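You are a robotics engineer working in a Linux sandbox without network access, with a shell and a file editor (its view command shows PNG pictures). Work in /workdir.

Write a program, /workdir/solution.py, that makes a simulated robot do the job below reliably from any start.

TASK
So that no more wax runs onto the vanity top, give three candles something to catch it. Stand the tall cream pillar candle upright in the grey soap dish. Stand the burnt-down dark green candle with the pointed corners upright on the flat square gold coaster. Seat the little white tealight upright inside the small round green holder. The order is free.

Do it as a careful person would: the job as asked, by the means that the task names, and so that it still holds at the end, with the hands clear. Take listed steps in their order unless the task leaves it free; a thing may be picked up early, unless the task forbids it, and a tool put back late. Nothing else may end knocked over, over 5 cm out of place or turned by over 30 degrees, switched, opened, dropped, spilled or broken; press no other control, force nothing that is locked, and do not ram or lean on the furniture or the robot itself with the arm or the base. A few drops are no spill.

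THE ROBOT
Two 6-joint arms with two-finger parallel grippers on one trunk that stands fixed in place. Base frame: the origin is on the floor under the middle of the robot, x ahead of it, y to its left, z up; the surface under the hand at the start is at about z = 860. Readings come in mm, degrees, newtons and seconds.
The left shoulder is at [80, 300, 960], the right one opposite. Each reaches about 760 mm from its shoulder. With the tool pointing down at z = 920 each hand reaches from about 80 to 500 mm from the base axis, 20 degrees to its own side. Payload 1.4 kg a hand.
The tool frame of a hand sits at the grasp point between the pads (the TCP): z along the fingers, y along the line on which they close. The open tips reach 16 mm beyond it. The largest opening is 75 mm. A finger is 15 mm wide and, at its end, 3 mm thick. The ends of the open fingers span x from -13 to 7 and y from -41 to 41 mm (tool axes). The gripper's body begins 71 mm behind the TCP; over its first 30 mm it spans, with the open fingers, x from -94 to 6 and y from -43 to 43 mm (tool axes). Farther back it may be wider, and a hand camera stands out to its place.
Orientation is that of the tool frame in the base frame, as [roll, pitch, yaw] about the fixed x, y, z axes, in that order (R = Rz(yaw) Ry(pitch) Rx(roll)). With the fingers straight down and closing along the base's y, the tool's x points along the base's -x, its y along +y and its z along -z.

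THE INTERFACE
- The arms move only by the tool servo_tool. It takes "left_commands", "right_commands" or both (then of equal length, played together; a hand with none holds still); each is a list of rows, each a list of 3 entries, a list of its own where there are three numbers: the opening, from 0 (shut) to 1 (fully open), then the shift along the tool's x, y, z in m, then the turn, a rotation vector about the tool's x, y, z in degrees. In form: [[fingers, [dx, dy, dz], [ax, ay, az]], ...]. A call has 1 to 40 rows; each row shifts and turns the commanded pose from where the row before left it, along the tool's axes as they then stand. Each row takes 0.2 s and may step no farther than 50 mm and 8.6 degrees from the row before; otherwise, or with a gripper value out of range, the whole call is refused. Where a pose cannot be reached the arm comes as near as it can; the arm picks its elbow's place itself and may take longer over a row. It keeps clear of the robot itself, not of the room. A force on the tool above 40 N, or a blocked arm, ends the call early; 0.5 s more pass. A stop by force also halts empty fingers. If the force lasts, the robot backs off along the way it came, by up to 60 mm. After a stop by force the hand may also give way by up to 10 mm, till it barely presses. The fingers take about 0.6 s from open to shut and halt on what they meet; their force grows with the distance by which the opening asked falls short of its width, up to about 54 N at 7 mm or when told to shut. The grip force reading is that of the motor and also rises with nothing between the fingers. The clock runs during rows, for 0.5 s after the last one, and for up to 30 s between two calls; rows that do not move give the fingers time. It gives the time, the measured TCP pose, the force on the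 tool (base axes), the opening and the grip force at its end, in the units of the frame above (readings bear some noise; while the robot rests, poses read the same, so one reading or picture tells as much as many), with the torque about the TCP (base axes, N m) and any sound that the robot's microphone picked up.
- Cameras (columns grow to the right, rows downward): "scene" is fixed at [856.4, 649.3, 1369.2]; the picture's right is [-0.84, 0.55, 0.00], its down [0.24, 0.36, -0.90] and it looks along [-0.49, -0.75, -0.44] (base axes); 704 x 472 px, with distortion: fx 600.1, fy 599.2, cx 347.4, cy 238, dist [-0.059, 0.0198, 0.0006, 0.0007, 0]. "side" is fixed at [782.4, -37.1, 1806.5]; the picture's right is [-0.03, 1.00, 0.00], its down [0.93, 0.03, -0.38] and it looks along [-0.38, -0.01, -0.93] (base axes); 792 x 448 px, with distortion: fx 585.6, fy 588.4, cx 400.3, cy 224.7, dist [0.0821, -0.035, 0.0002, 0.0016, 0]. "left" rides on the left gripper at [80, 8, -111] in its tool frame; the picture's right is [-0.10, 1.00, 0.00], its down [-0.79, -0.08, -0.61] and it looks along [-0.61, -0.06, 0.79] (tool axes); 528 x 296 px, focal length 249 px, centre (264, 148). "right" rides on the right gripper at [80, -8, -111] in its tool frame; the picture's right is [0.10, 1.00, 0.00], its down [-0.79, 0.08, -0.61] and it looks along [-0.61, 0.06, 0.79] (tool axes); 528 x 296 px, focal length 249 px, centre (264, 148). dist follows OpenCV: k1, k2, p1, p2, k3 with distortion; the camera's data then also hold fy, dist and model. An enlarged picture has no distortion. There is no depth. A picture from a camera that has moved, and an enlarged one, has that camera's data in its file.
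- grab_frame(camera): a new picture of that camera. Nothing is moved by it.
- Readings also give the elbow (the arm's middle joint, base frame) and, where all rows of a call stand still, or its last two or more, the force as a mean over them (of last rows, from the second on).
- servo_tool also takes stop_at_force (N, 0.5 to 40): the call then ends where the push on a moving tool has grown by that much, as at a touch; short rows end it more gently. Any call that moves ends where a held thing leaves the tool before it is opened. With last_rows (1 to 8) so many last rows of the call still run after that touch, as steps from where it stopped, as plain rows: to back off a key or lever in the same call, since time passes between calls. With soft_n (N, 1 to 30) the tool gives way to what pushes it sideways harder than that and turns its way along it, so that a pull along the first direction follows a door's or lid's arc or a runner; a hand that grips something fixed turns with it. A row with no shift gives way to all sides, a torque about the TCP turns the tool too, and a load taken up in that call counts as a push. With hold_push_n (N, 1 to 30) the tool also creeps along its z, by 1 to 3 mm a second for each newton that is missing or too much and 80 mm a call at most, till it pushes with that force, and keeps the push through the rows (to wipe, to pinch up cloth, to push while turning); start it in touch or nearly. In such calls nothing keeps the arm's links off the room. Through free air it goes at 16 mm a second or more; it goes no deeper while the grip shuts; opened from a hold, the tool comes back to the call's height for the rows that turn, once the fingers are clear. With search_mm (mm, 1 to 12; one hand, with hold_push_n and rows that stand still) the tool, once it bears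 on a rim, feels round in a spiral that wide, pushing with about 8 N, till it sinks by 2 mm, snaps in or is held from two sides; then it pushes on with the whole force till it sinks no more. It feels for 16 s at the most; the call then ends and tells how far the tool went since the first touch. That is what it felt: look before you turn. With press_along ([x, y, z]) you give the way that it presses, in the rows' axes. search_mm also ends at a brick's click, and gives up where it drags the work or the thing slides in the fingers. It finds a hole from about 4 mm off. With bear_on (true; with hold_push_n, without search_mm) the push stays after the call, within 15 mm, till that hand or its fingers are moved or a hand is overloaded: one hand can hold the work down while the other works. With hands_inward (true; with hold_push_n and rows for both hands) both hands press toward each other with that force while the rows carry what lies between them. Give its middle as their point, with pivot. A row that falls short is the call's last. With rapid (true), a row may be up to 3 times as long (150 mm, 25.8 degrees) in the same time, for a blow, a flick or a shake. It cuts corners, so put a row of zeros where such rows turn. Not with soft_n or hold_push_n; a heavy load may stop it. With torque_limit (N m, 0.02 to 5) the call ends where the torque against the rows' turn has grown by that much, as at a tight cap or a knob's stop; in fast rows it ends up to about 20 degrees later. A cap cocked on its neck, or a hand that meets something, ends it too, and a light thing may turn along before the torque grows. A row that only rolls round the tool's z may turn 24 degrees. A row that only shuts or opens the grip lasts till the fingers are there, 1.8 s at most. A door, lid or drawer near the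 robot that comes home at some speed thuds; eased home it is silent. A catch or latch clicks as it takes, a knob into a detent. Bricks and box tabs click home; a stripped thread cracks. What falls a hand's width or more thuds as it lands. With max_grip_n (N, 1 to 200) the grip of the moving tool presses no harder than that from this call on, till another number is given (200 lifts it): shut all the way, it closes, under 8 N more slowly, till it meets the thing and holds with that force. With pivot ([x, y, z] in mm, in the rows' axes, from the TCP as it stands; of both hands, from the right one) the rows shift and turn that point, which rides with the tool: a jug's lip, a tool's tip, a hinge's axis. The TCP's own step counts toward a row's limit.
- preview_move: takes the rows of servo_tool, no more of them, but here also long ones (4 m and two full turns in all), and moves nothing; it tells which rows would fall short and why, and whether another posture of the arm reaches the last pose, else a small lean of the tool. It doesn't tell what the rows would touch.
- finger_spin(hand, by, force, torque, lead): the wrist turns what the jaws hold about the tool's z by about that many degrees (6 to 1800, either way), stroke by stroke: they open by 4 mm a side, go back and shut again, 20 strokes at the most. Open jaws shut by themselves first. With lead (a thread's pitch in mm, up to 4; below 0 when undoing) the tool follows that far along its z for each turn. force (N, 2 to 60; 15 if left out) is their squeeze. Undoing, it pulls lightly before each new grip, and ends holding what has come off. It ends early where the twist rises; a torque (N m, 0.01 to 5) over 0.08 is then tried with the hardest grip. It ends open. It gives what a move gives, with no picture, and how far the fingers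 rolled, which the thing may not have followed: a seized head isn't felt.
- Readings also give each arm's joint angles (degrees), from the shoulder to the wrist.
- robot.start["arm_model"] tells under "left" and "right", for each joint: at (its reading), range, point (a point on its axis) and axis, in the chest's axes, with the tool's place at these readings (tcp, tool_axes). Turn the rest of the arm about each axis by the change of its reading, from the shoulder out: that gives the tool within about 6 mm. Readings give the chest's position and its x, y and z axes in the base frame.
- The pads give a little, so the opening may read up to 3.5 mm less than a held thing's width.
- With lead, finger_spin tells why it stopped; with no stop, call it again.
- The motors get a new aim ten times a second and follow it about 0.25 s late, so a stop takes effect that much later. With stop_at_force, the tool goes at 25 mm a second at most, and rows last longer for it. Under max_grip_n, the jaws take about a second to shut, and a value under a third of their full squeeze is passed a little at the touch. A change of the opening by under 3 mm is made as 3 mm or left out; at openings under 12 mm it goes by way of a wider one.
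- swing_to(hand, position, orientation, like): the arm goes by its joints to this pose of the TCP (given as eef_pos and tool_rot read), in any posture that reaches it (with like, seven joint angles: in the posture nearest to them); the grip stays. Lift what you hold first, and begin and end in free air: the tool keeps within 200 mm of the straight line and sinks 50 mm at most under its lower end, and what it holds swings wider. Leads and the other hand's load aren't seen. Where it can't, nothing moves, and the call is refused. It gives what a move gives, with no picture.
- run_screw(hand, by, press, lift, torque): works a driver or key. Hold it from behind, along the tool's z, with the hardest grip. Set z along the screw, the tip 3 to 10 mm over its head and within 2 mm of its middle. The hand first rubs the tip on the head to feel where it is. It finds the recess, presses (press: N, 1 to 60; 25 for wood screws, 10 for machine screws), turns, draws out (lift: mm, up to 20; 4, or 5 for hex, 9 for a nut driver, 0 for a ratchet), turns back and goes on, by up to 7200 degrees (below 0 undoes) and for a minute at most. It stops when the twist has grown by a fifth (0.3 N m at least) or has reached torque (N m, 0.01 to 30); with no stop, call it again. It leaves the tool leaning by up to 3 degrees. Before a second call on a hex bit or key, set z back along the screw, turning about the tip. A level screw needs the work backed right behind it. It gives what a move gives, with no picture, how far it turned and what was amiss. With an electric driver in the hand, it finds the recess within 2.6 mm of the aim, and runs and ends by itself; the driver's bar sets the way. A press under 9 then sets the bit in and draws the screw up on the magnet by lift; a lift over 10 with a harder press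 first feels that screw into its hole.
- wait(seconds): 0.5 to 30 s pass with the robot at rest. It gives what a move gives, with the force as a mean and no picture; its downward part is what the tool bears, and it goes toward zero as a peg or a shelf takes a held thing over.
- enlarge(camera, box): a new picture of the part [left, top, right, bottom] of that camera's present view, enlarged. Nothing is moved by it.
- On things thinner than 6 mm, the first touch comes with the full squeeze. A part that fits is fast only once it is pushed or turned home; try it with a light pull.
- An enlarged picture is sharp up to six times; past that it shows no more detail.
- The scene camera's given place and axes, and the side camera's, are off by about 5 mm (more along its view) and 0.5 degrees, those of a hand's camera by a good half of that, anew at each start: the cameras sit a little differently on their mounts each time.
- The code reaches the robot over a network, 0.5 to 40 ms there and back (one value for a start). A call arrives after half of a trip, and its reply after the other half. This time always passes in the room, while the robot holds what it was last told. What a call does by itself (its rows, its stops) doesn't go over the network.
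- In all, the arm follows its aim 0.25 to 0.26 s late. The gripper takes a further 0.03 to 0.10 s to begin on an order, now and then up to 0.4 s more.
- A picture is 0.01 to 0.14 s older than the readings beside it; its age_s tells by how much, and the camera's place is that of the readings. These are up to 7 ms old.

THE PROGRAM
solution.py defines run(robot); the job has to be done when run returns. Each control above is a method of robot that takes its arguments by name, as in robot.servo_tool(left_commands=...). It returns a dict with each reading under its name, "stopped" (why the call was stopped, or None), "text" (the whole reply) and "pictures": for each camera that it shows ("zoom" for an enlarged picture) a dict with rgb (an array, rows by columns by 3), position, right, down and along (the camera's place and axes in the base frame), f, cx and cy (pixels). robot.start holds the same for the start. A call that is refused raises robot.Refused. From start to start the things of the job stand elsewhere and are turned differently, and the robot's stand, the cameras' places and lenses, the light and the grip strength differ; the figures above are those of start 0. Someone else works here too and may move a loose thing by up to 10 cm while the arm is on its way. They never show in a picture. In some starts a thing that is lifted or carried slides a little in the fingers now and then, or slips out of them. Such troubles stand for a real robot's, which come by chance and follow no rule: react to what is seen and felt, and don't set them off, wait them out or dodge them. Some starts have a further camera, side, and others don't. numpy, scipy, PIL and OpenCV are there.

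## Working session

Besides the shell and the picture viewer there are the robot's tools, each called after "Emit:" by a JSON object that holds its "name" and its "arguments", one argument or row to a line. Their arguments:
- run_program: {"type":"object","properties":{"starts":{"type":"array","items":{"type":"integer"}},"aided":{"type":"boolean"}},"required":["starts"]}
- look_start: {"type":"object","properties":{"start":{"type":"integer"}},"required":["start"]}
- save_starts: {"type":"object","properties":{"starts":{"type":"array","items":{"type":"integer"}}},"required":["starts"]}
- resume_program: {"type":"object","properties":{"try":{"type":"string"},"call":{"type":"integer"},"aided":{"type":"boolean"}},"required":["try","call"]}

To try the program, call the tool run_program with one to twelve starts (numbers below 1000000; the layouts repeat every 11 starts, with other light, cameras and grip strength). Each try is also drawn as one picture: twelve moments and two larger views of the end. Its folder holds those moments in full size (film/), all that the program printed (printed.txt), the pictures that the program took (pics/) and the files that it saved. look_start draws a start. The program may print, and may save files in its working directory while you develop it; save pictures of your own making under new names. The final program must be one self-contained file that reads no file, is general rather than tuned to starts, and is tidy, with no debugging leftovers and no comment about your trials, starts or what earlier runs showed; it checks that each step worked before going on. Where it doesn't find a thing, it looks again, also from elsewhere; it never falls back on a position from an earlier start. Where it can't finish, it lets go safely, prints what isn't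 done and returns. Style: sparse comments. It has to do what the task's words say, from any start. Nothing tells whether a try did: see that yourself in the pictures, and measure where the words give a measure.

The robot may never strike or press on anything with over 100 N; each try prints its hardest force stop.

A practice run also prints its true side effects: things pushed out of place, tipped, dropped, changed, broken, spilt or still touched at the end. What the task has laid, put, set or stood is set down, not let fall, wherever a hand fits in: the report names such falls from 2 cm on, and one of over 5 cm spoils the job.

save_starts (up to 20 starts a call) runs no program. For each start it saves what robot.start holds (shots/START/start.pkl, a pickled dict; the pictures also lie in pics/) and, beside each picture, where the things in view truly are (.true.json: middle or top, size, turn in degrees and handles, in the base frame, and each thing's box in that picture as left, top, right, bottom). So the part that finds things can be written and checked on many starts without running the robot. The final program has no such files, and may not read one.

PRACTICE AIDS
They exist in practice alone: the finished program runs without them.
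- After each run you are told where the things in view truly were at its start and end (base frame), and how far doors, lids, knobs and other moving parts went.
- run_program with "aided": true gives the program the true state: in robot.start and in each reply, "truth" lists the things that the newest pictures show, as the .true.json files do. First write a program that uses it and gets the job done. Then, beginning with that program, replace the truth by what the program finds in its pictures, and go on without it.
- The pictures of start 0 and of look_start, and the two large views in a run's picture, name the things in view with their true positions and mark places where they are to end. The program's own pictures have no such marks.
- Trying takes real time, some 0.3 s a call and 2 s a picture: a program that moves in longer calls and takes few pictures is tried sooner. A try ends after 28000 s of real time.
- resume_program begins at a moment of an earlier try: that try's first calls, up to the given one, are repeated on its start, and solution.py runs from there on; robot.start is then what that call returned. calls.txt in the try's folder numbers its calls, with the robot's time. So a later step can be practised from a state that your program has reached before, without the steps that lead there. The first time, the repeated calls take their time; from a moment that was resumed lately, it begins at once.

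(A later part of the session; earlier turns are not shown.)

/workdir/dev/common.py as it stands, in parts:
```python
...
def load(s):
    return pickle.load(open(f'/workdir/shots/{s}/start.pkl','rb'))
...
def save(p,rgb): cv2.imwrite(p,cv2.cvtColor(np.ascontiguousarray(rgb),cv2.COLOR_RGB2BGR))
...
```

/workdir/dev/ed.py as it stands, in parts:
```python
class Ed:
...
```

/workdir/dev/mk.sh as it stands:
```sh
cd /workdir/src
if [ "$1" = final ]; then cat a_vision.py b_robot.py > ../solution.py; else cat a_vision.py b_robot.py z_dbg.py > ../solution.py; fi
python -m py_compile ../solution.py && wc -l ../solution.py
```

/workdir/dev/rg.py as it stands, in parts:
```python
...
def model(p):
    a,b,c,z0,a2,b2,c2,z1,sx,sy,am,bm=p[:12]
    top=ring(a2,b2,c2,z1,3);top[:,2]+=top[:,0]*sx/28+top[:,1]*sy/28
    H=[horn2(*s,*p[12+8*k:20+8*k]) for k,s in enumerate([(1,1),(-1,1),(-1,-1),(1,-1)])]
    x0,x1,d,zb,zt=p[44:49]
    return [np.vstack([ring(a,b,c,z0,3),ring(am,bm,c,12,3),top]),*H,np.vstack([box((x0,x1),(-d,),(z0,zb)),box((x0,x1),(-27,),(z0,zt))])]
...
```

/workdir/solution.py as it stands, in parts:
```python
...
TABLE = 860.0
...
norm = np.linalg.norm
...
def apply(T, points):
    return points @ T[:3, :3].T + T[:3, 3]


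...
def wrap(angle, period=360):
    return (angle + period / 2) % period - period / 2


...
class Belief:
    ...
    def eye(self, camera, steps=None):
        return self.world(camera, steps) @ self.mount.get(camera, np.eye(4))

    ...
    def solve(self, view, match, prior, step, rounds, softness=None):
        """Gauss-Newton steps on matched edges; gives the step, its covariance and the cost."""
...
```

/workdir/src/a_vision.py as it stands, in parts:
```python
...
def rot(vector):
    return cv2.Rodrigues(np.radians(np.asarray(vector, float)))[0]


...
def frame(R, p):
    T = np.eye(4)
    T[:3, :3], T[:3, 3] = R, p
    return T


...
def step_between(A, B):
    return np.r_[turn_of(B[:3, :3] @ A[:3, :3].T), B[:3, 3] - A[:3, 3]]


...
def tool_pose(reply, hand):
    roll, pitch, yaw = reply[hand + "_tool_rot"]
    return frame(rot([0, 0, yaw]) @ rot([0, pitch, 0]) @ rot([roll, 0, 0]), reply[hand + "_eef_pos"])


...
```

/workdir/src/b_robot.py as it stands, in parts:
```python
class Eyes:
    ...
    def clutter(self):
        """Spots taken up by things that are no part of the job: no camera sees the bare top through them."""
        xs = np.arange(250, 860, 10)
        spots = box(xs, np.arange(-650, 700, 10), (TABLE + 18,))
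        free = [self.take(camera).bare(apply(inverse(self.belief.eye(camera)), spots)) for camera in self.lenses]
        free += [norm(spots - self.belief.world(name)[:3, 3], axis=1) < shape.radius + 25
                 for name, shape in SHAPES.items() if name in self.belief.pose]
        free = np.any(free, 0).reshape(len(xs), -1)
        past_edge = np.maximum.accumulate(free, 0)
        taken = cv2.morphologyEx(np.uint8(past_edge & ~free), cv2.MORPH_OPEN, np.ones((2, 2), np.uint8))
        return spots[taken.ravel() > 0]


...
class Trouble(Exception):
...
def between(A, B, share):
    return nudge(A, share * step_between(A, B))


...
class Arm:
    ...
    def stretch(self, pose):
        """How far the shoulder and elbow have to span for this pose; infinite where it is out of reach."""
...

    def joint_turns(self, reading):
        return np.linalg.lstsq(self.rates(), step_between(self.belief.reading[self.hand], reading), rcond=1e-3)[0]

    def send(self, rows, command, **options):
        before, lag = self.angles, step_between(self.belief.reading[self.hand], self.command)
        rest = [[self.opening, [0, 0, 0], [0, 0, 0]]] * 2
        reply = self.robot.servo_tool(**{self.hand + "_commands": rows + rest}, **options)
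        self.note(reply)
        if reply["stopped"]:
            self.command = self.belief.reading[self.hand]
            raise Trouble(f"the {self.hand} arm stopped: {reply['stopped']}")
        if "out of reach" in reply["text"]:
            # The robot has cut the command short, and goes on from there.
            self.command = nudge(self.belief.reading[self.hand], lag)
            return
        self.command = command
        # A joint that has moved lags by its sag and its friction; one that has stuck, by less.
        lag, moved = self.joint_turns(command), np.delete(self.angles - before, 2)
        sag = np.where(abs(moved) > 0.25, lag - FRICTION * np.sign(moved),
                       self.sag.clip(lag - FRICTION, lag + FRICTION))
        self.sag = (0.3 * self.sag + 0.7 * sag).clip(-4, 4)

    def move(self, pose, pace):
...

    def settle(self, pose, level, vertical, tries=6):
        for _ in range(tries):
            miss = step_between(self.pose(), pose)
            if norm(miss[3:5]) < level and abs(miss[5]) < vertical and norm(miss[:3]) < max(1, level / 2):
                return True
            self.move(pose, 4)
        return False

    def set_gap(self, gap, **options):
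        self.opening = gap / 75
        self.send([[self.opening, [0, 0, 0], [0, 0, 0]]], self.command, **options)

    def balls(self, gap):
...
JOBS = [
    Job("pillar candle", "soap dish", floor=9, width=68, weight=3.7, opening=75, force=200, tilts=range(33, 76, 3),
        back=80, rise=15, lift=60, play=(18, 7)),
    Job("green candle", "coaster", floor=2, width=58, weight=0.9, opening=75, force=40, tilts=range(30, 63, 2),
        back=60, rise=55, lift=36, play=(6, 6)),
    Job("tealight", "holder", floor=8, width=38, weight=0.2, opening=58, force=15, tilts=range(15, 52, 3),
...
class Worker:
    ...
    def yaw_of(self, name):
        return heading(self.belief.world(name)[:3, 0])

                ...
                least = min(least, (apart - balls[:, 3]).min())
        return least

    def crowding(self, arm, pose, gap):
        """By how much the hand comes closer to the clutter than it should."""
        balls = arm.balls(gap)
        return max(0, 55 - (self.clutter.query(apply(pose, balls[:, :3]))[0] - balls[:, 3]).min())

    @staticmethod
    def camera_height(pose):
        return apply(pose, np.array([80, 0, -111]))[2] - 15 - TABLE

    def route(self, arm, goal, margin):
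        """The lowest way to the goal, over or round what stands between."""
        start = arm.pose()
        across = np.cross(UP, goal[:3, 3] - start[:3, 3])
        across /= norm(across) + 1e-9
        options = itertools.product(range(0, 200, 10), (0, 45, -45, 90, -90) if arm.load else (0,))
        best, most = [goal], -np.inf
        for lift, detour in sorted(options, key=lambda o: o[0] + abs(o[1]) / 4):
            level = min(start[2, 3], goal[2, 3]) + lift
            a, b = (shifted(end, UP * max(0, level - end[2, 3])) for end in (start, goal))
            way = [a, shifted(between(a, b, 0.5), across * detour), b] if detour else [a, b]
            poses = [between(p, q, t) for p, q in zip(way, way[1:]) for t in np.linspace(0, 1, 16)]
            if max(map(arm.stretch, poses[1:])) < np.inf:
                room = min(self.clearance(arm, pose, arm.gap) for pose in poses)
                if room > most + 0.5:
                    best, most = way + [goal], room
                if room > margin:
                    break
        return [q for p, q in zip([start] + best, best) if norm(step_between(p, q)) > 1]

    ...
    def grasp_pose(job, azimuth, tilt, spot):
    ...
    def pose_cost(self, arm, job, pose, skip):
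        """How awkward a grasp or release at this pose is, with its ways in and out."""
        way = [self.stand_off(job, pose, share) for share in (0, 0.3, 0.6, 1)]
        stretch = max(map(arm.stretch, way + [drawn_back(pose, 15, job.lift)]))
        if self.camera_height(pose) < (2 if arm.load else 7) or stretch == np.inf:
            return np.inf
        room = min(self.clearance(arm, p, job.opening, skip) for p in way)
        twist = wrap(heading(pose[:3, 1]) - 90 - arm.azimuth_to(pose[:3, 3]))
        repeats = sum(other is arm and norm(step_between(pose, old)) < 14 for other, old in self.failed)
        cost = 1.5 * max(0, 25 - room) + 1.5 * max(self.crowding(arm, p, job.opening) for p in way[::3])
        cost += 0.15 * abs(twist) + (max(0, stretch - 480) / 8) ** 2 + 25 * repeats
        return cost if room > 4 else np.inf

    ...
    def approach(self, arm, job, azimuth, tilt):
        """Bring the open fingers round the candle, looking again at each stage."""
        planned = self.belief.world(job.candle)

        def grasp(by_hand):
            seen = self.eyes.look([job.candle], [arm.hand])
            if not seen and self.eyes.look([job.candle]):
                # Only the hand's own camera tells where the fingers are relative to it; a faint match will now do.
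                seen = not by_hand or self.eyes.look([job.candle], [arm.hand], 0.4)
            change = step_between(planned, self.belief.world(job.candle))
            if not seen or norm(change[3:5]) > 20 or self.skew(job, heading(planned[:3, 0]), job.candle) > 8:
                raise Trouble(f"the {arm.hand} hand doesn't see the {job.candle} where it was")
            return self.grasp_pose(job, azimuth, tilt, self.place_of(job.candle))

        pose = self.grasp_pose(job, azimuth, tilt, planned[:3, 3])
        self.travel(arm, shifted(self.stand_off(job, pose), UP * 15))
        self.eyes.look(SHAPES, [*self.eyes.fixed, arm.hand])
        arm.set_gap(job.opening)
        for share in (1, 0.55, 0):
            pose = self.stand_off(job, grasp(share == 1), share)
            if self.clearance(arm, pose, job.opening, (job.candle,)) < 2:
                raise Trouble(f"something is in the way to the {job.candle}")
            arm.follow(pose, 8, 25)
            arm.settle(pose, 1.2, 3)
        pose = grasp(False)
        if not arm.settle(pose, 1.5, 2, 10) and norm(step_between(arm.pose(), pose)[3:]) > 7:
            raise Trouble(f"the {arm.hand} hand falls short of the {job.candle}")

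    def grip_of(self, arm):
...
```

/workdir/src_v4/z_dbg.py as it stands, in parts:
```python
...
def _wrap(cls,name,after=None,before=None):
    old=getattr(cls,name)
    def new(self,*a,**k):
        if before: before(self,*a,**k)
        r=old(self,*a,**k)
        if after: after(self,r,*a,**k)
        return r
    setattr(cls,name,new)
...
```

View /tmp/a.png

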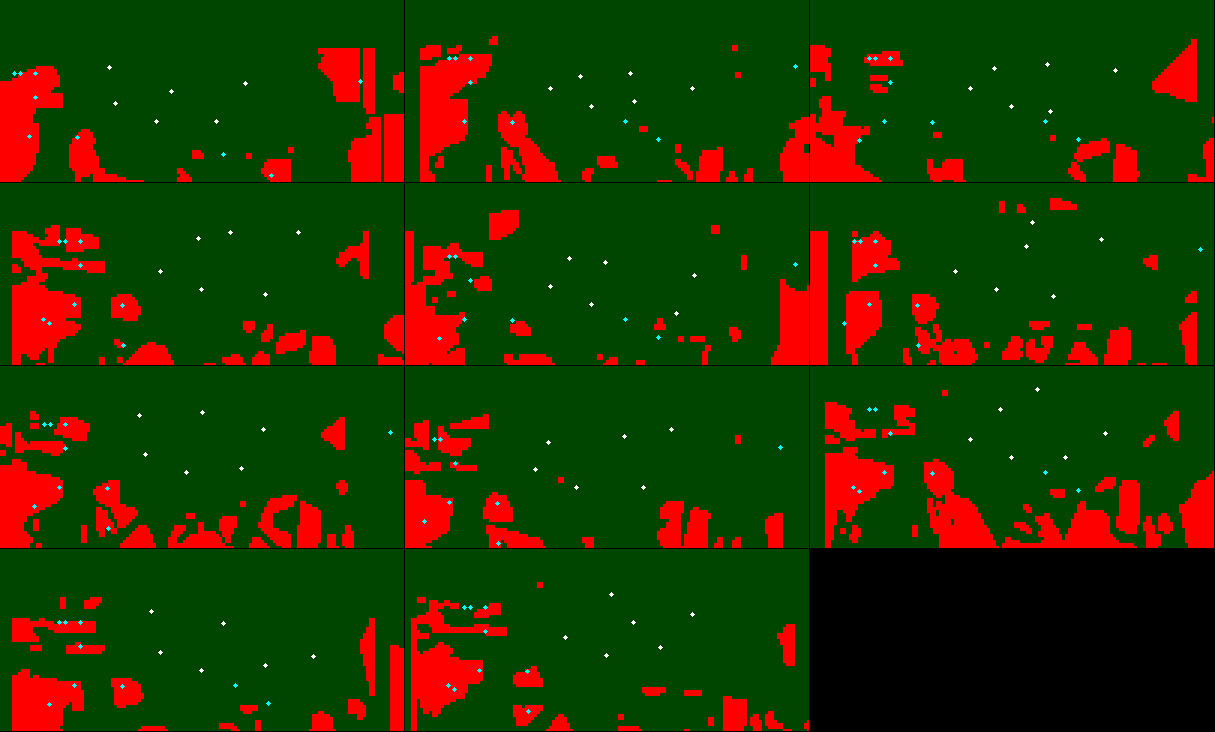

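```bash
cd /workdir/dev; ls ../runs/018_start56/film; grep -nE "^# |mv r" ../runs/018_start56/trace.txt | sed -n '/attempt green/,/attempt teal/p' | awk 'NR>18' | cut -c1-150 | head -50; python - <<'EOF'
import pickle
L=pickle.load(open('/workdir/runs/018_start56/log.pkl','rb'));last=None
for i,l in enumerate(L):
    for t in l[2].get('truth') or []:
        if t['name']=='small dish' and t['centre']!=last: last=t['centre'];print(i,l[2].get('clock'),t['centre'],t['size'])
EOF
```

```text
00_0s.png
01_23s.png
02_43s.png
03_67s.png
04_97s.png
05_128s.png
06_154s.png
07_195s.png
08_250s.png
09_309s.png
10_366s.png
11_433s.png
145:# plan right 74.07665187148417 62
146:# approach right green candle 74.07665187148417 62
147:  c67 114s mv r n13 at [ 631.5 -168.   966.6] miss [ 0.4  1.  -0.6  2.2 -2.  -4.3] sag [ 1.2 -2.8  1.8] gap 75.1 0.1 F [-6.0, -0.7, -1.0]
156:  c70 121s mv r n1 at [ 622.6 -167.6  980.1] miss [-0.6  1.1 -2.3 -6.7 -1.6  9.2] sag [ 1.2 -3.2  1.9] gap 75.1 0.1 F [-4.4, -0.9, -0.5]
158:  c72 125s mv r n3 at [ 626.7 -165.4  959.2] miss [-0.2 -0.1 -0.1 -2.5  0.5  3.2] sag [ 4. -4.  4.] gap 75.1 0.0 F [-4.8, 0.2, 0.3]
159:  c73 128s mv r n7 at [ 621.6 -164.9  928.3] miss [  0.    3.7   0.1  -7.7   1.  -27.6] sag [ 4. -4.  4.] gap 75.1 0.1 F [-2.5, 0.5, -1.4]
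160:  c74 129s mv r n1 at [ 621.2 -165.   933.9] miss [ -0.1   3.4   0.1  -8.    0.9 -22. ] sag [ 4. -4.  4.] gap 75.1 0.1 F [-3.3, 0.7, -0.1]
161:  c75 130s mv r n1 at [ 621.9 -165.   929.5] miss [  0.1   3.9   0.   -7.4   0.9 -26.4] sag [ 4. -4.  4.] gap 75.1 0.0 F [2.1, -0.1, 0.1]
162:  c76 131s mv r n1 at [ 619.4 -164.9  921.3] miss [ -0.    4.7   0.   -9.9   1.  -34.7] sag [ 4. -4.  4.] gap 75.1 0.0 F [3.6, 1.0, -1.5]
163:  c77 132s mv r n1 at [ 619.4 -165.   921.4] miss [ -0.    4.7   0.   -9.9   0.9 -34.6] sag [ 4. -4.  4.] gap 75.1 0.1 F [3.6, 0.5, -0.6]
164:  c78 134s mv r n1 at [ 620.  -165.2  923.5] miss [ -0.    4.3   0.1  -9.2   0.7 -32.5] sag [ 4. -4.  4.] gap 75.1 0.0 F [4.9, -1.1, -1.3]
166:  c80 138s mv r n3 at [ 622.1 -153.   915.2] miss [  0.1   1.8   0.5  -6.4  -1.9 -11.9] sag [ 3.8 -4.   3.6] gap 75.1 0.1 F [-4.1, -0.3, -1.2]
167:  c81 139s mv r n3 at [ 631.  -140.2  922. ] miss [ 0.   1.8  0.3 -5.9 -0.2 -9.2] sag [ 4.  -4.   3.6] gap 75.1 0.0 F [-3.6, -0.5, -1.6]
168:  c82 141s mv r n3 at [ 633.1 -140.7  916.2] miss [  0.1   2.3  -0.3  -3.7  -0.7 -15. ] sag [ 3.6 -4.   4. ] gap 75.1 0.1 F [-6.7, 1.1, -0.8]
169:  c83 143s mv r n4 at [ 633.2 -140.4  924.6] miss [-0.3  1.5 -0.1 -3.6 -0.4 -6.6] sag [ 3.4 -4.   3.4] gap 75.1 0.1 F [-3.9, -0.3, -0.8]
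170:  c84 144s mv r n2 at [ 634.7 -140.6  927.8] miss [ 0.   0.9 -0.2 -2.2 -0.6 -3.4] sag [ 3.8 -4.   3.8] gap 75.1 0.0 F [-4.0, 0.6, 0.2]
171:  c85 146s mv r n5 at [ 632.2 -140.8  921. ] miss [ -0.1   2.1  -0.2  -4.7  -0.7 -10.2] sag [ 4. -4.  4.] gap 75.1 0.0 F [-6.8, 0.6, 2.9]
172:  c86 147s mv r n1 at [ 630.  -140.7  916.9] miss [ -0.2   2.8  -0.2  -6.9  -0.7 -14.3] sag [ 4. -4.  4.] gap 75.1 0.0 F [1.6, 0.1, 1.9]
173:  c87 148s mv r n1 at [ 631.  -140.6  917.9] miss [ -0.2   2.7  -0.1  -5.9  -0.6 -13.3] sag [ 3.6 -4.   3.6] gap 75.1 0.1 F [-7.4, 0.4, 0.6]
175:  c89 153s mv r n3 at [ 638.8 -129.3  908.1] miss [-0.6  0.2 -0.3 -0.6 -4.3 -0.9] sag [ 3.6 -4.   3.2] gap 75.1 0.0 F [5.5, -0.9, 5.3]
176:  c90 154s mv r n4 at [ 648.1 -110.6  897.5] miss [-0.8  0.  -0.7  2.4 -2.  -3.5] sag [ 3.7 -4.   3.7] gap 75.1 0.0 F [0.9, -1.5, 5.3]
177:  c91 156s mv r n4 at [ 644.6 -109.6  899.3] miss [-0.4 -0.1  0.3 -1.1 -0.9 -1.6] sag [ 3.8 -4.   3.4] gap 75.1 0.1 F [7.3, -0.3, 2.8]
178:  c92 158s mv r n3 at [ 645.9 -109.6  899.4] miss [-0.2  0.2 -0.1  0.2 -1.  -1.5] sag [ 3.6 -3.8  3.2] gap 75.1 0.0 F [-0.5, -1.3, 3.7]
180:  c94 160s mv r n4 at [ 646.9 -111.5  898.8] miss [ 0.2 -0.7  0.1  1.9 -2.1 -2.2] sag [ 3.4 -3.9  3.8] gap 75.1 0.1 F [8.5, -1.0, 2.5]
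181:  c95 161s mv r n2 at [ 642.  -105.5  897.2] miss [ 0.1  0.5  0.6 -3.   3.8 -3.8] sag [ 2.9 -4.   3.7] gap 75.1 0.2 F [-7.5, -0.6, 1.1]
182:  c96 163s mv r n4 at [ 641.4 -107.9  898.1] miss [ 0.2  1.1  0.1 -3.6  1.5 -2.9] sag [ 3.  -4.   3.7] gap 75.1 0.1 F [-5.0, -0.1, -1.1]
183:  c97 165s mv r n5 at [ 642.2 -107.8  896.8] miss [ 0.2  1.   0.2 -2.8  1.5 -4.2] sag [ 2.9 -4.   3.5] gap 75.1 0.0 F [-8.6, -0.4, 1.4]
184:  c98 167s mv r n5 at [ 643.2 -108.   897.7] miss [ 0.1  0.8  0.2 -1.8  1.4 -3.3] sag [ 1.6 -3.8  3.2] gap 75.1 0.1 F [7.8, 0.3, 0.5]
185:  c99 168s mv r n3 at [ 641.7 -108.7  899.9] miss [ 0.1  0.7  0.1 -3.3  0.6 -1.1] sag [ 1.9 -4.   3.3] gap 75.1 0.0 F [5.1, 1.2, -0.3]
186:  c100 170s mv r n4 at [ 643.9 -108.1  903. ] miss [ 0.1 -0.   0.1 -1.1  1.3  2. ] sag [ 2.3 -4.   3.4] gap 75.1 0.0 F [1.6, 0.0, 1.2]
187:  c101 171s mv r n1 at [ 642.8 -107.7  899.6] miss [ 0.1  0.5  0.1 -2.2  1.7 -1.4] sag [ 2.5 -4.   3.5] gap 75.1 0.0 F [-6.9, -0.3, -0.5]
188:  c102 172s mv r n1 at [ 643.4 -108.8  899.2] miss [ 0.1  0.5  0.1 -1.6  0.6 -1.8] sag [ 2.5 -4.   3.5] gap 75.1 0.1 F [0.9, 0.6, 1.9]
189:  c103 174s mv r n3 at [ 642.9 -108.8  898.7] miss [ 0.   0.6  0.1 -2.1  0.5 -2.3] sag [ 2.5 -4.   3.5] gap 75.1 0.1 F [4.1, 0.2, 0.2]
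190:# grip right green candle
191:  c104 176s mv r n1 at [ 643.4 -109.   899. ] miss [ 0.1  0.4  0.  -1.6  0.3 -2. ] sag [ 2.5 -4.   3.5] gap 54.7 34.9 F [7.0, 0.1, 1.9]
193:# lift right green candle
194:  c106 179s mv r n7 at [ 641.7 -114.7  913.7] miss [ 0.2 -0.7 -0.3 -0.2 -0.6  3.1] sag [ 0.9 -3.1  1.5] gap 54.7 34.6 F [8.8, 1.1, 0.0]
195:  c107 181s mv r n2 at [ 639.5 -119.5  925.6] miss [ 0.1 -0.3 -0.3 -1.  -0.5  3.1] sag [ 2.3 -4.   2.9] gap 54.7 35.1 F [-6.3, -0.5, -0.8]
198:# carry right green candle [ 538.9 -169.   884.8]
199:  c110 184s mv r n4 at [ 602.2 -135.6  913.9] miss [ -0.3   1.3   0.4  -3.2  -1.2 -10.5] sag [ 1.  -2.7  1.9] gap 54.7 35.1 F [5.3, 0.2, -1.9]
202:  c113 187s mv r n4 at [ 606.7 -135.2  922.3] miss [-0.2  0.5  0.2  1.5 -0.7 -2. ] sag [ 0.6 -1.9  0.9] gap 54.7 34.5 F [-1.2, 0.3, -3.7]
203:  c114 189s mv r n4 at [ 573.7 -147.3  922.8] miss [-0.2  0.7  0.   1.  -0.1 -0.8] sag [ 0.3 -1.4  0.3] gap 54.7 34.6 F [4.3, -0.5, -1.1]
206:  c117 192s mv r n3 at [ 543.6 -156.7  923.4] miss [-0.6  0.   0.5  1.   1.6  0.4] sag [ 0.3 -1.1  0.1] gap 54.7 34.7 F [4.9, 0.8, -1.2]
209:  c119 195s mv r n4 at [ 514.9 -169.1  923.2] miss [-0.  -0.3  0.   0.4 -0.   0.9] sag [ 0.5 -1.4  0.6] gap 54.7 34.6 F [3.4, 1.0, -2.3]
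212:# line_up right green candle -89.34438781439397
217:  c123 201s mv r n7 at [ 513.8 -168.8  903.7] miss [-0.1  0.9 -0.   0.7 -0.5 -3. ] sag [ 0.1 -1.1 -0. ] gap 54.7 35.2 F [0.9, -1.5, 1.4]
218:  c124 203s mv r n4 at [ 513.5 -168.2  906.8] miss [ 0.  -0.2 -0.2  0.5  0.2  0.1] sag [ 0.1 -1.1  0.2] gap 54.7 34.8 F [2.5, 1.8, -1.3]
223:# lower right [ 538.7 -169.4  861.7]
224:  c127 208s mv r n6 at [ 514.1 -168.5  900.5] miss [-0.1 -0.   0.   0.8 -0.3 -1.2] sag [-0.2 -1.1  0.4] gap 54.7 34.5 F [-0.2, -0.1, 1.4]
225:  c128 209s mv r n2 at [ 513.9 -167.9  899.5] miss [ 0.  -0.3  0.1  0.6  0.3  1.6] sag [-0.1 -1.   0.5] gap 54.7 35.1 F [2.0, -0.7, 0.8]
0 0.0 [655.0, -295.0, 875.0] [85.0, 83.0, 30.0]
81 139.4 [661.0, -294.0, 875.0] [85.0, 83.0, 30.0]
84 144.0 [662.0, -294.0, 875.0] [85.0, 83.0, 30.0]
85 145.9 [660.0, -294.0, 879.0] [85.0, 83.0, 30.0]
86 147.1 [657.0, -294.0, 882.0] [85.0, 83.0, 30.0]
87 148.2 [658.0, -294.0, 882.0] [85.0, 83.0, 30.0]
89 152.7 [661.0, -289.0, 886.0] [85.0, 83.0, 30.0]
90 154.4 [711.0, -282.0, 877.0] [85.0, 83.0, 30.0]
91 156.2 [715.0, -283.0, 875.0] [85.0, 83.0, 30.0]
```

```bash
cd /workdir/dev; python - <<'EOF'
from snap import *
np.set_printoptions(precision=1,suppress=True,linewidth=200)
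L=pickle.load(open('/workdir/runs/018_start56/log.pkl','rb'));st=L[0][2]
for c,p in st['pictures'].items(): p['rgb']=np.zeros((20,20,3),np.uint8)
class R: start=st;Refused=KeyError
w=Worker(R);a=w.arms[1];print(a.model['range'].tolist())
cmd=tool_pose(st,'right')
for i,(k,kw,r) in enumerate(L[:115]):
    if k=='servo_tool' and 'right_commands' in kw:
        for o,s,t in kw['right_commands']: cmd=cmd@frame(rot(t),np.array(s)*1000)
        if i>=67:
            P=tool_pose(r,'right');print(i,np.array(r['right_joint angles']),'cmd-read',step_between(P,cmd),'stretch read %.0f cmd %.0f'%(a.stretch(P),a.stretch(cmd)),[l for l in r['text'].split('\n') if not l.startswith(('left_','right_','chest','clock','right joints'))])
EOF
```

```text
[[-148.0, 173.0], [-88.0, 118.0], [0.0, 0.0], [2.0, 175.0], [-88.0, 88.0], [2.0, 178.0], [-118.0, 118.0]]
67 [  1.7  64.    0.   21.4  64.5  34.1 -52. ] cmd-read [ 0.2  0.   0.7 -0.3  3.8 -1.2] stretch read inf cmd inf []
70 [  1.8  64.1   0.   21.2  64.5  34.1 -52. ] cmd-read [ 0.1  0.1  0.6 -0.4  3.4 -1.6] stretch read inf cmd inf []
72 [  1.5  67.9   0.   18.8  65.6  31.3 -56.4] cmd-read [ 0.4  0.3  0.5  2.3  1.6 -5.1] stretch read inf cmd inf []
73 [  1.5  69.3   0.   22.4  64.7  31.  -56.8] cmd-read [0.2 0.5 0.4 1.8 1.2 1.3] stretch read inf cmd inf []
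74 [  1.5  69.2   0.   21.2  65.7  31.  -56.9] cmd-read [-0.2  0.9  0.2  1.6  0.3 -4.5] stretch read inf cmd inf []
75 [  1.5  69.5   0.   21.8  65.   30.9 -56.5] cmd-read [-0.2  0.5  0.3  0.9  0.3  0.2] stretch read inf cmd inf []
76 [  1.5  68.4   0.   25.6  63.3  31.  -56.6] cmd-read [-0.3 -0.7  0.4  3.9  0.   8. ] stretch read inf cmd inf []
77 [  1.5  68.4   0.   25.6  63.3  31.  -56.6] cmd-read [-0.2 -0.9  0.5  4.2 -0.   8.5] stretch read inf cmd inf []
78 [  1.5  68.1   0.   25.8  63.   31.  -56.7] cmd-read [-0.3 -0.6  0.5  3.7 -0.   6.4] stretch read inf cmd inf []
80 [  2.4  67.4   0.   29.2  58.9  31.3 -55.3] cmd-read [-0.5  0.8  0.2  0.9  4.5 -3.7] stretch read 511 cmd inf []
81 [  3.8  67.    0.   29.1  54.7  32.4 -52.1] cmd-read [-0.6  0.4  0.1  2.9  3.8 -2.6] stretch read 512 cmd inf []
82 [  3.7  67.6   0.   29.2  53.7  32.6 -51.2] cmd-read [-0.8  1.2  0.3  0.4  2.8 -8.6] stretch read 511 cmd inf []
83 [  3.8  67.2   0.   28.1  54.8  32.9 -51.7] cmd-read [-0.4  0.7  0.4 -0.7  2.9 -4.2] stretch read inf cmd inf []
84 [  3.7  66.6   0.   28.9  53.7  32.7 -51.4] cmd-read [-0.1  0.5  0.8  0.1  3.7 -3.3] stretch read 511 cmd inf []
85 [  3.7  67.1   0.   28.9  54.4  32.7 -51.5] cmd-read [ -0.4   1.4   0.9  -0.3   3.8 -15.6] stretch read 511 cmd inf []
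86 [  3.8  67.2   0.   29.7  54.5  32.7 -51.5] cmd-read [ -0.3   0.6   1.    1.4   3.7 -11. ] stretch read 511 cmd inf []
87 [  3.8  67.6   0.   28.6  55.   32.7 -51.5] cmd-read [ -0.3   0.5   1.1   0.8   3.4 -11. ] stretch read 512 cmd inf []
89 [  5.1  67.5   0.   31.3  49.7  34.1 -49.5] cmd-read [ -0.1   1.8   1.2  -3.5   7.9 -15.3] stretch read 510 cmd inf []
90 [  7.   69.2   0.   31.   44.4  35.5 -46.5] cmd-read [  0.3   3.    1.8  -7.3   8.4 -22.2] stretch read 510 cmd inf []
91 [  7.   68.8   0.   31.5  44.9  34.6 -47.5] cmd-read [  0.9   2.3   1.6  -6.4   8.3 -10.4] stretch read 510 cmd inf []
92 [  6.9  69.1   0.   31.   44.8  34.6 -46.7] cmd-read [  0.9   3.    1.6  -6.7   8.7 -20.5] stretch read 510 cmd inf []
94 [  7.   67.    0.   35.2  41.6  34.7 -46.4] cmd-read [ 0.3  2.8  1.4 -8.  10.6 -8.6] stretch read 507 cmd 510 []
95 [  7.6  67.3   0.   34.5  43.1  34.8 -46.2] cmd-read [  0.2   2.7   0.8  -4.7   6.2 -11.1] stretch read 507 cmd 511 []
96 [  7.3  66.8   0.   35.3  42.7  34.8 -45.5] cmd-read [0.1 0.6 0.6 0.3 2.8 1.7] stretch read 507 cmd 511 []
97 [  7.3  67.1   0.   34.8  43.   34.8 -45.8] cmd-read [ -0.3   1.9   0.6  -1.8   1.9 -13. ] stretch read 507 cmd 511 []
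98 [  7.4  67.4   0.   34.1  43.2  34.9 -45.8] cmd-read [-0.2  0.1  0.5  0.5  1.6  1.9] stretch read 508 cmd 511 []
99 [  7.3  66.4   0.   35.7  42.6  34.9 -45.8] cmd-read [-0.1 -0.8  0.5  2.7  1.8  9. ] stretch read 506 cmd 511 []
100 [  7.3  66.5   0.   35.   42.5  34.9 -45.8] cmd-read [-0.4  1.2  0.5 -0.2  1.3 -8.6] stretch read 507 cmd 511 []
101 [  7.4  66.8   0.   34.9  42.7  34.9 -45.8] cmd-read [-0.4  1.2  0.5  0.1  0.4 -9.1] stretch read 507 cmd 511 []
102 [  7.3  66.9   0.   34.9  42.7  34.9 -45.8] cmd-read [ -0.5   1.4   0.5  -0.9   0.2 -11.2] stretch read 507 cmd 511 []
103 [  7.3  66.8   0.   35.   42.8  34.9 -45.9] cmd-read [-0.4  0.3  0.5  1.3  1.2 -1.6] stretch read 507 cmd 511 []
104 [  7.3  66.8   0.   35.   42.7  34.9 -45.9] cmd-read [-0.4  0.4  0.6  0.8  1.4 -1.9] stretch read 507 cmd 511 []
106 [  6.7  64.1   0.   37.3  42.5  34.8 -46.1] cmd-read [ 0.6 -1.2  0.6  3.1  0.9 13.4] stretch read 505 cmd 509 []
107 [  6.2  64.4   0.   33.8  46.8  34.5 -46.9] cmd-read [ 0.5 -0.1  0.8  3.7  1.3 -0.8] stretch read 508 cmd inf []
110 [  7.1  39.9   0.   82.9   8.6  47.4 -25.9] cmd-read [ 0.1 -0.8  0.5  3.5  3.8 11.3] stretch read 425 cmd 430 []
113 [  7.1  39.8   0.   81.6   9.   47.6 -25.9] cmd-read [ 0.3 -1.5  0.3  5.2  4.  14.1] stretch read 428 cmd 433 []
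114 [ 10.   27.1   0.  103.2  -6.9  64.7 -10.7] cmd-read [ 0.2 -1.5  0.4  3.9  3.7 10.5] stretch read 367 cmd 369 []
```

```bash
cd /workdir/dev; python - <<'EOF'
from ed import Ed
r=Ed('b_robot.py')
r.between('''    def joint_turns(self, reading):''','''    def send(self''','''    def joint_turns(self, reading):
        """The joints' way to this reading; damped, since an almost straight elbow turns far for little."""
        weights = np.repeat([5, 1], 3)
        rates = self.rates() * weights[:, None]
        way = step_between(self.belief.reading[self.hand], reading) * weights
        return np.linalg.solve(rates.T @ rates + 0.25 * np.eye(6), rates.T @ way)

''')
r('''        self.sag = (0.3 * self.sag + 0.7 * sag).clip(-4, 4)
''','''        sag = 0.3 * self.sag + 0.7 * sag
        self.sag = sag / max(1, abs(sag).max() / 3.5)
''')
r('''    def settle(self, pose, level, vertical, tries=6):
        for _ in range(tries):
            miss = step_between(self.pose(), pose)
            if norm(miss[3:5]) < level and abs(miss[5]) < vertical and norm(miss[:3]) < max(1, level / 2):
                return True
            self.move(pose, 4)
        return False
''','''    def settle(self, pose, level, vertical, tries=6):
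        for _ in range(tries):
            miss = step_between(self.pose(), pose)
            if norm(miss[3:5]) < level and abs(miss[5]) < vertical and norm(miss[:3]) < max(1, level / 2):
                return
            self.move(pose, 4)

    def arrive(self, pose, level, vertical, tries=6):
        self.settle(pose, level, vertical, tries)
        if norm(step_between(self.pose(), pose)[3:]) > 8:
            raise Trouble(f"the {self.hand} hand falls short of its aim")
''')
r('''            arm.settle(pose, 1.2, 3)
        pose = grasp(False)
        if not arm.settle(pose, 1.5, 2, 10) and norm(step_between(arm.pose(), pose)[3:]) > 7:
            raise Trouble(f"the {arm.hand} hand falls short of the {job.candle}")
''','''            arm.arrive(pose, 1.2, 3)
        arm.arrive(grasp(False), 1.5, 2, 10)
''')
r.between('''    def crowding(self, arm, pose, gap):''','''    def route(self''','''    @staticmethod
    def camera_at(pose):
        return apply(pose, np.array([80, 0, -111]))

''')
r("if self.camera_height(pose) < (2 if arm.load else 7) or stretch == np.inf:","if self.camera_at(pose)[2] - TABLE < (17 if arm.load else 22) or stretch == np.inf:")
r('''        twist = wrap(''','''        camera_room = self.clutter.query([self.camera_at(p) for p in way])[0].min()
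        twist = wrap(''')
r('''        cost = 1.5 * max(0, 25 - room) + 1.5 * max(self.crowding(arm, p, job.opening) for p in way[::3])
        cost += 0.15 * abs(twist) + (max(0, stretch - 480) / 8) ** 2 + 25 * repeats
''','''        cost = 1.5 * max(0, 25 - room) + max(0, 70 - camera_room) + 0.15 * abs(twist)
        cost += (max(0, stretch - 480) / 8) ** 2 + 25 * repeats
''')
r("np.ones((2, 2), np.uint8))","np.ones((3, 3), np.uint8))")
EOF
grep -n "camera_height\|\.settle(" ../src/b_robot.py; bash mk.sh; cat >> ../solution.py <<'EOF'
JOBS[0]=JOBS[0]._replace(tilts=[75]); JOBS[1]=JOBS[1]._replace(tilts=[62])
_bp=Worker.best_pose
def _side(self,arm,job,tilt,spot,square_to,most_skew):
    if job.candle=='green candle' and square_to==job.candle and not self.failed:
        options=[(np.inf,0)]
        for az in self.yaw_of(job.candle)+np.array([78,84,90,-78,-84,-90]):
            options.append((self.pose_cost(arm,job,self.grasp_pose(job,az,tilt,spot),(job.candle,)),az))
        if min(options)[0]<np.inf: return min(options)
    return _bp(self,arm,job,tilt,spot,square_to,most_skew)
Worker.best_pose=_side
EOF
python - <<'EOF'
from ed import Ed
z=Ed('z_dbg.py')
z("_ti=Trouble.__init__","_wrap(Eyes,'clutter',lambda self,r:np.save('clutter.npy',r))\n_ti=Trouble.__init__")
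EOF
tail -12 ../solution.py > /tmp/force.py; sed -i '1,2d' /tmp/force.py; head -3 /tmp/force.py; bash mk.sh; cat /tmp/force.py >> ../solution.py; python -m py_compile ../solution.py; tail -13 ../solution.py | cut -c1-100
```

```text
310:        self.settle(pose, level, vertical, tries)
568:        arm.settle(lifted, 4, 5)
599:                arm.settle(self.hand_for(arm, pose), 8, 6)
623:            arm.settle(self.hand_for(arm, upright(self.seat(job) + over, yaw)), 0.6 * tolerance, 2.5)
687:            arm.settle(shifted(arm.pose(), UP * 4), 2, 1.5)
691:            arm.settle(start, 4, 4)
1338 ../solution.py
JOBS[0]=JOBS[0]._replace(tilts=[75]); JOBS[1]=JOBS[1]._replace(tilts=[62])
_bp=Worker.best_pose
def _side(self,arm,job,tilt,spot,square_to,most_skew):
1339 ../solution.py
        for h in HANDS: dprint('joints',h,step_between(np.eye(4),DBG['w'].belief.pose[h+' joints']))
    pickle.dump(DBG['obs'],open('obs.pkl','wb'));pickle.dump(DBG.get('snaps',[]),open('snaps.pkl','w
    pickle.dump([cv2.imencode('.jpg',t,[1,92])[1] for t in DBG['tiles']],open('tiles.pkl','wb'))
JOBS[0]=JOBS[0]._replace(tilts=[75]); JOBS[1]=JOBS[1]._replace(tilts=[62])
_bp=Worker.best_pose
def _side(self,arm,job,tilt,spot,square_to,most_skew):
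    if job.candle=='green candle' and square_to==job.candle and not self.failed:
        options=[(np.inf,0)]
        for az in self.yaw_of(job.candle)+np.array([78,84,90,-78,-84,-90]):
            options.append((self.pose_cost(arm,job,self.grasp_pose(job,az,tilt,spot),(job.candle,)),
        if min(options)[0]<np.inf: return min(options)
    return _bp(self,arm,job,tilt,spot,square_to,most_skew)
Worker.best_pose=_side
```

Emit:
{"name": "run_program", "arguments": {
  "starts": [56,59,62],
  "aided": true
}}

```text
start 56: the program ran to its end; ended at 430 s after 306 calls; force stops 0; side effects: none; picture: runs/019_start56/film.png
truly, at the start (base frame, mm): pillar candle middle [586.0, 113.0, 919.0], turned -100.0 degrees; soap dish middle [543.0, 306.0, 872.0], turned 87.0 degrees; burnt-down candle middle [600.0, -32.0, 892.0], turned -90.0 degrees; candle coaster middle [540.0, -170.0, 861.0], turned -90.0 degrees; tealight middle [500.0, -69.0, 868.0], turned 107.0 degrees; tealight holder top [493.0, 98.0, 868.0], turned -11.0 degrees; lighter safety slide middle [440.0, -434.0, 882.0], slid to 0.0 (shut 0.0, open 10.0); candle lighter middle [440.0, -504.0, 870.0], turned -90.0 degrees; plastic scraper middle [520.0, -435.0, 867.0], turned -90.0 degrees; tealight holder middle [493.0, 98.0, 873.0], turned -11.0 degrees; small dish middle [655.0, -295.0, 875.0], turned -90.0 degrees; candle snuffer middle [713.0, 190.0, 877.0], turned 88.0 degrees; face cloth middle [468.0, 648.0, 863.0], its own corners [[375.0, 745.0, 863.0], [369.0, 561.0, 864.0], [555.0, 554.0, 863.0], [560.0, 738.0, 863.0]], 100% lying open; top vanity drawer middle [651.0, 80.0, 742.0], slid to 0.0 (shut 0.0, open 615.0); hair dryer middle [716.0, -539.0,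 883.0], turned -90.0 degrees; sponge middle [780.0, 350.0, 876.0]
truly, at the end (base frame, mm): pillar candle middle [543.0, 307.0, 929.0], turned -78.0 degrees; soap dish middle [543.0, 306.0, 872.0], turned 87.0 degrees; burnt-down candle middle [542.0, -169.0, 894.0], turned -89.0 degrees; candle coaster middle [540.0, -170.0, 861.0], turned -90.0 degrees; tealight middle [492.0, 96.0, 876.0], turned 121.0 degrees; tealight holder top [493.0, 98.0, 868.0], turned -11.0 degrees; candle lighter middle [440.0, -504.0, 870.0], turned -90.0 degrees; plastic scraper middle [520.0, -435.0, 867.0], turned -90.0 degrees; tealight holder middle [493.0, 98.0, 873.0], turned -11.0 degrees; small dish middle [655.0, -295.0, 875.0], turned -90.0 degrees; face cloth middle [468.0, 648.0, 863.0], its own corners [[375.0, 745.0, 863.0], [369.0, 561.0, 864.0], [555.0, 554.0, 863.0], [560.0, 738.0, 863.0]], 100% lying open
truly, parts that move: lighter safety slide slides from 0 (shut) to 10 (open) mm: 0 at the start, 0 to 0 on the way, 0 at the end; top vanity drawer slides from 0 (shut) to 615 (open) mm: 0 at the start, 0 to 0 on the way, 0 at the end; corner cabinet drawer slides from 0 (shut) to 615 (open) mm: 0 at the start, 0 to 0 on the way, 0 at the end; second vanity drawer slides from 0 (shut) to 615 (open) mm: 0 at the start, 0 to 0 on the way, 0 at the end; candle warmer switch slides from 0 (shut) to 17 (open) mm: 0 at the start, 0 to 0 on the way, 0 at the end; spray bottle trigger turns from 0 (shut) to 20 (open) degrees: -0 at the start, -0 to -0 on the way, -0 at the end; toothbrush button slides from 0 (shut) to 2 (open) mm: -0 at the start, -0 to -0 on the way, -0 at the end; soap pump slides from 0 (shut) to 9 (open) mm: -0 at the start, -0 to -0 on the way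, -0 at the end
side camera dropped
Hitch: the right hand doesn't see the green candle where it was
Done: the pillar candle onto the soap dish
Done: the green candle onto the coaster
Done: the tealight onto the holder
calls 306 pics 119 clock 425.9 cpu 149

start 59: the program ran to its end; ended at 343 s after 255 calls; force stops 0; side effects: none; picture: runs/019_start59/film.png
truly, at the start (base frame, mm): pillar candle middle [683.0, 252.0, 919.0], turned 4.0 degrees; soap dish middle [555.0, 312.0, 872.0], turned -101.0 degrees; burnt-down candle middle [650.0, -32.0, 892.0], turned -90.0 degrees; candle coaster middle [590.0, -170.0, 861.0], turned -90.0 degrees; tealight middle [498.0, -106.0, 868.0], turned -24.0 degrees; tealight holder top [512.0, 16.0, 868.0], turned 90.0 degrees; lighter safety slide middle [490.0, -434.0, 882.0], slid to 0.0 (shut 0.0, open 10.0); candle lighter middle [490.0, -504.0, 870.0], turned -90.0 degrees; lighter button middle [490.0, -484.0, 884.0], slid to -0.0 (shut 0.0, open 5.0); plastic scraper middle [570.0, -435.0, 867.0], turned -90.0 degrees; tealight holder middle [512.0, 16.0, 873.0], turned 90.0 degrees; small dish middle [705.0, -295.0, 875.0], turned -90.0 degrees; face cloth middle [518.0, 648.0, 863.0], its own corners [[425.0, 745.0, 863.0], [419.0, 561.0, 864.0], [605.0, 554.0, 863.0], [610.0, 738.0, 863.0]], 100% lying open; corner cabinet drawer middle [700.0, -455.0, 737.0], slid to 0.0 (shut 0.0, open 615.0); candle snuffer middle [763.0, 190.0, 877.0], turned 88.0 degrees; top vanity drawer middle [701.0, 80.0, 742.0], slid to 0.0 (shut 0.0, open 615.0)
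truly, at the end (base frame, mm): pillar candle middle [556.0, 312.0, 929.0], turned -23.0 degrees; soap dish middle [555.0, 312.0, 872.0], turned -101.0 degrees; burnt-down candle middle [592.0, -170.0, 894.0], turned -89.0 degrees; candle coaster middle [590.0, -170.0, 861.0], turned -90.0 degrees; tealight middle [512.0, 14.0, 876.0], turned -13.0 degrees; tealight holder top [512.0, 16.0, 868.0], turned 90.0 degrees; lighter safety slide middle [490.0, -434.0, 882.0], slid to 0.0 (shut 0.0, open 10.0); candle lighter middle [490.0, -504.0, 870.0], turned -90.0 degrees; lighter button middle [490.0, -484.0, 884.0], slid to -0.0 (shut 0.0, open 5.0); plastic scraper middle [570.0, -435.0, 867.0], turned -90.0 degrees; tealight holder middle [512.0, 16.0, 873.0], turned 90.0 degrees; vanity light switch middle [200.0, -735.0, 1175.0], turned to 25.0 degrees (shut -25.0, open 25.0); face cloth middle [518.0, 648.0, 863.0], its own corners [[425.0, 745.0, 863.0], [419.0, 561.0, 864.0], [605.0, 554.0, 863.0], [610.0, 738.0, 863.0]], 100% lying open
truly, parts that move: lighter safety slide slides from 0 (shut) to 10 (open) mm: 0 at the start, 0 to 0 on the way, 0 at the end; lighter button slides from 0 (shut) to 5 (open) mm: -0 at the start, -0 to -0 on the way, -0 at the end; corner cabinet drawer slides from 0 (shut) to 615 (open) mm: 0 at the start, 0 to 0 on the way, 0 at the end; top vanity drawer slides from 0 (shut) to 615 (open) mm: 0 at the start, 0 to 0 on the way, 0 at the end; cool shot button slides from 0 (shut) to 4 (open) mm: -0 at the start, -0 to -0 on the way, -0 at the end; vanity light switch turns from -25 (shut) to 25 (open) degrees: 25 at the start, 25 to 25 on the way, 25 at the end; spray bottle trigger turns from 0 (shut) to 20 (open) degrees: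 -0 at the start, -0 to -0 on the way, -0 at the end; soap pump slides from 0 (shut) to 9 (open) mm: -0 at the start, -0 to -0 on the way, -0 at the end
Done: the pillar candle onto the soap dish
Done: the green candle onto the coaster
Done: the tealight onto the holder
calls 255 pics 125 clock 338.9 cpu 142

start 62: the program ran to its end; ended at 398 s after 326 calls; force stops 0; side effects: none; picture: runs/019_start62/film.png
truly, at the start (base frame, mm): pillar candle middle [652.0, 143.0, 919.0], turned 12.0 degrees; soap dish middle [457.0, 234.0, 872.0], turned 97.0 degrees; burnt-down candle middle [650.0, -82.0, 892.0], turned -90.0 degrees; candle coaster middle [590.0, -220.0, 861.0], turned -90.0 degrees; tealight middle [500.0, -175.0, 868.0], turned 36.0 degrees; tealight holder top [481.0, 77.0, 868.0], turned 166.0 degrees; lighter safety slide middle [490.0, -484.0, 882.0], slid to 0.0 (shut 0.0, open 10.0); candle lighter middle [490.0, -554.0, 870.0], turned -90.0 degrees; plastic scraper middle [570.0, -485.0, 867.0], turned -90.0 degrees; lighter button middle [490.0, -534.0, 884.0], slid to -0.0 (shut 0.0, open 5.0); tealight holder middle [481.0, 77.0, 873.0], turned 166.0 degrees; small dish middle [705.0, -345.0, 875.0], turned -90.0 degrees; face cloth middle [518.0, 598.0, 863.0], its own corners [[425.0, 695.0, 863.0], [419.0, 511.0, 864.0], [605.0, 504.0, 863.0], [610.0, 688.0, 863.0]], 100% lying open; corner cabinet drawer middle [700.0, -505.0, 737.0], slid to 0.0 (shut 0.0, open 615.0); hair dryer middle [766.0, -589.0, 883.0], turned -90.0 degrees; bath oil bottle middle [839.0, -341.0, 919.0], turned -125.0 degrees
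truly, at the end (base frame, mm): pillar candle middle [429.0, 253.0, 929.0], turned 27.0 degrees; soap dish middle [430.0, 253.0, 872.0], turned 96.0 degrees; burnt-down candle middle [591.0, -222.0, 894.0], turned -90.0 degrees; candle coaster middle [590.0, -220.0, 861.0], turned -90.0 degrees; tealight middle [481.0, 78.0, 876.0], turned 62.0 degrees; tealight holder top [481.0, 77.0, 868.0], turned 166.0 degrees; candle lighter middle [490.0, -554.0, 870.0], turned -90.0 degrees; lighter button middle [490.0, -534.0, 884.0], slid to -0.0 (shut 0.0, open 5.0); plastic scraper middle [570.0, -485.0, 867.0], turned -90.0 degrees; tealight holder middle [481.0, 77.0, 873.0], turned 166.0 degrees; face cloth middle [518.0, 598.0, 863.0], its own corners [[425.0, 695.0, 863.0], [419.0, 511.0, 864.0], [605.0, 504.0, 863.0], [610.0, 688.0, 863.0]], 100% lying open
truly, parts that move: lighter safety slide slides from 0 (shut) to 10 (open) mm: 0 at the start, 0 to 0 on the way, 0 at the end; lighter button slides from 0 (shut) to 5 (open) mm: -0 at the start, -0 to -0 on the way, -0 at the end; corner cabinet drawer slides from 0 (shut) to 615 (open) mm: 0 at the start, 0 to 0 on the way, 0 at the end; top vanity drawer slides from 0 (shut) to 615 (open) mm: 0 at the start, 0 to 0 on the way, 0 at the end; second vanity drawer slides from 0 (shut) to 615 (open) mm: 0 at the start, 0 to 0 on the way, 0 at the end; candle warmer switch slides from 0 (shut) to 17 (open) mm: 0 at the start, 0 to 0 on the way, 0 at the end; spray bottle trigger turns from 0 (shut) to 20 (open) degrees: -0 at the start, -0 to -0 on the way, -0 at the end; soap pump slides from 0 (shut) to 9 (open) mm: -0 at the start, -0 to -0 on the way, -0 at the end
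side camera dropped
Done: the pillar candle onto the soap dish
Done: the green candle onto the coaster
Done: the tealight onto the holder
calls 326 pics 131 clock 395.7 cpu 113
```

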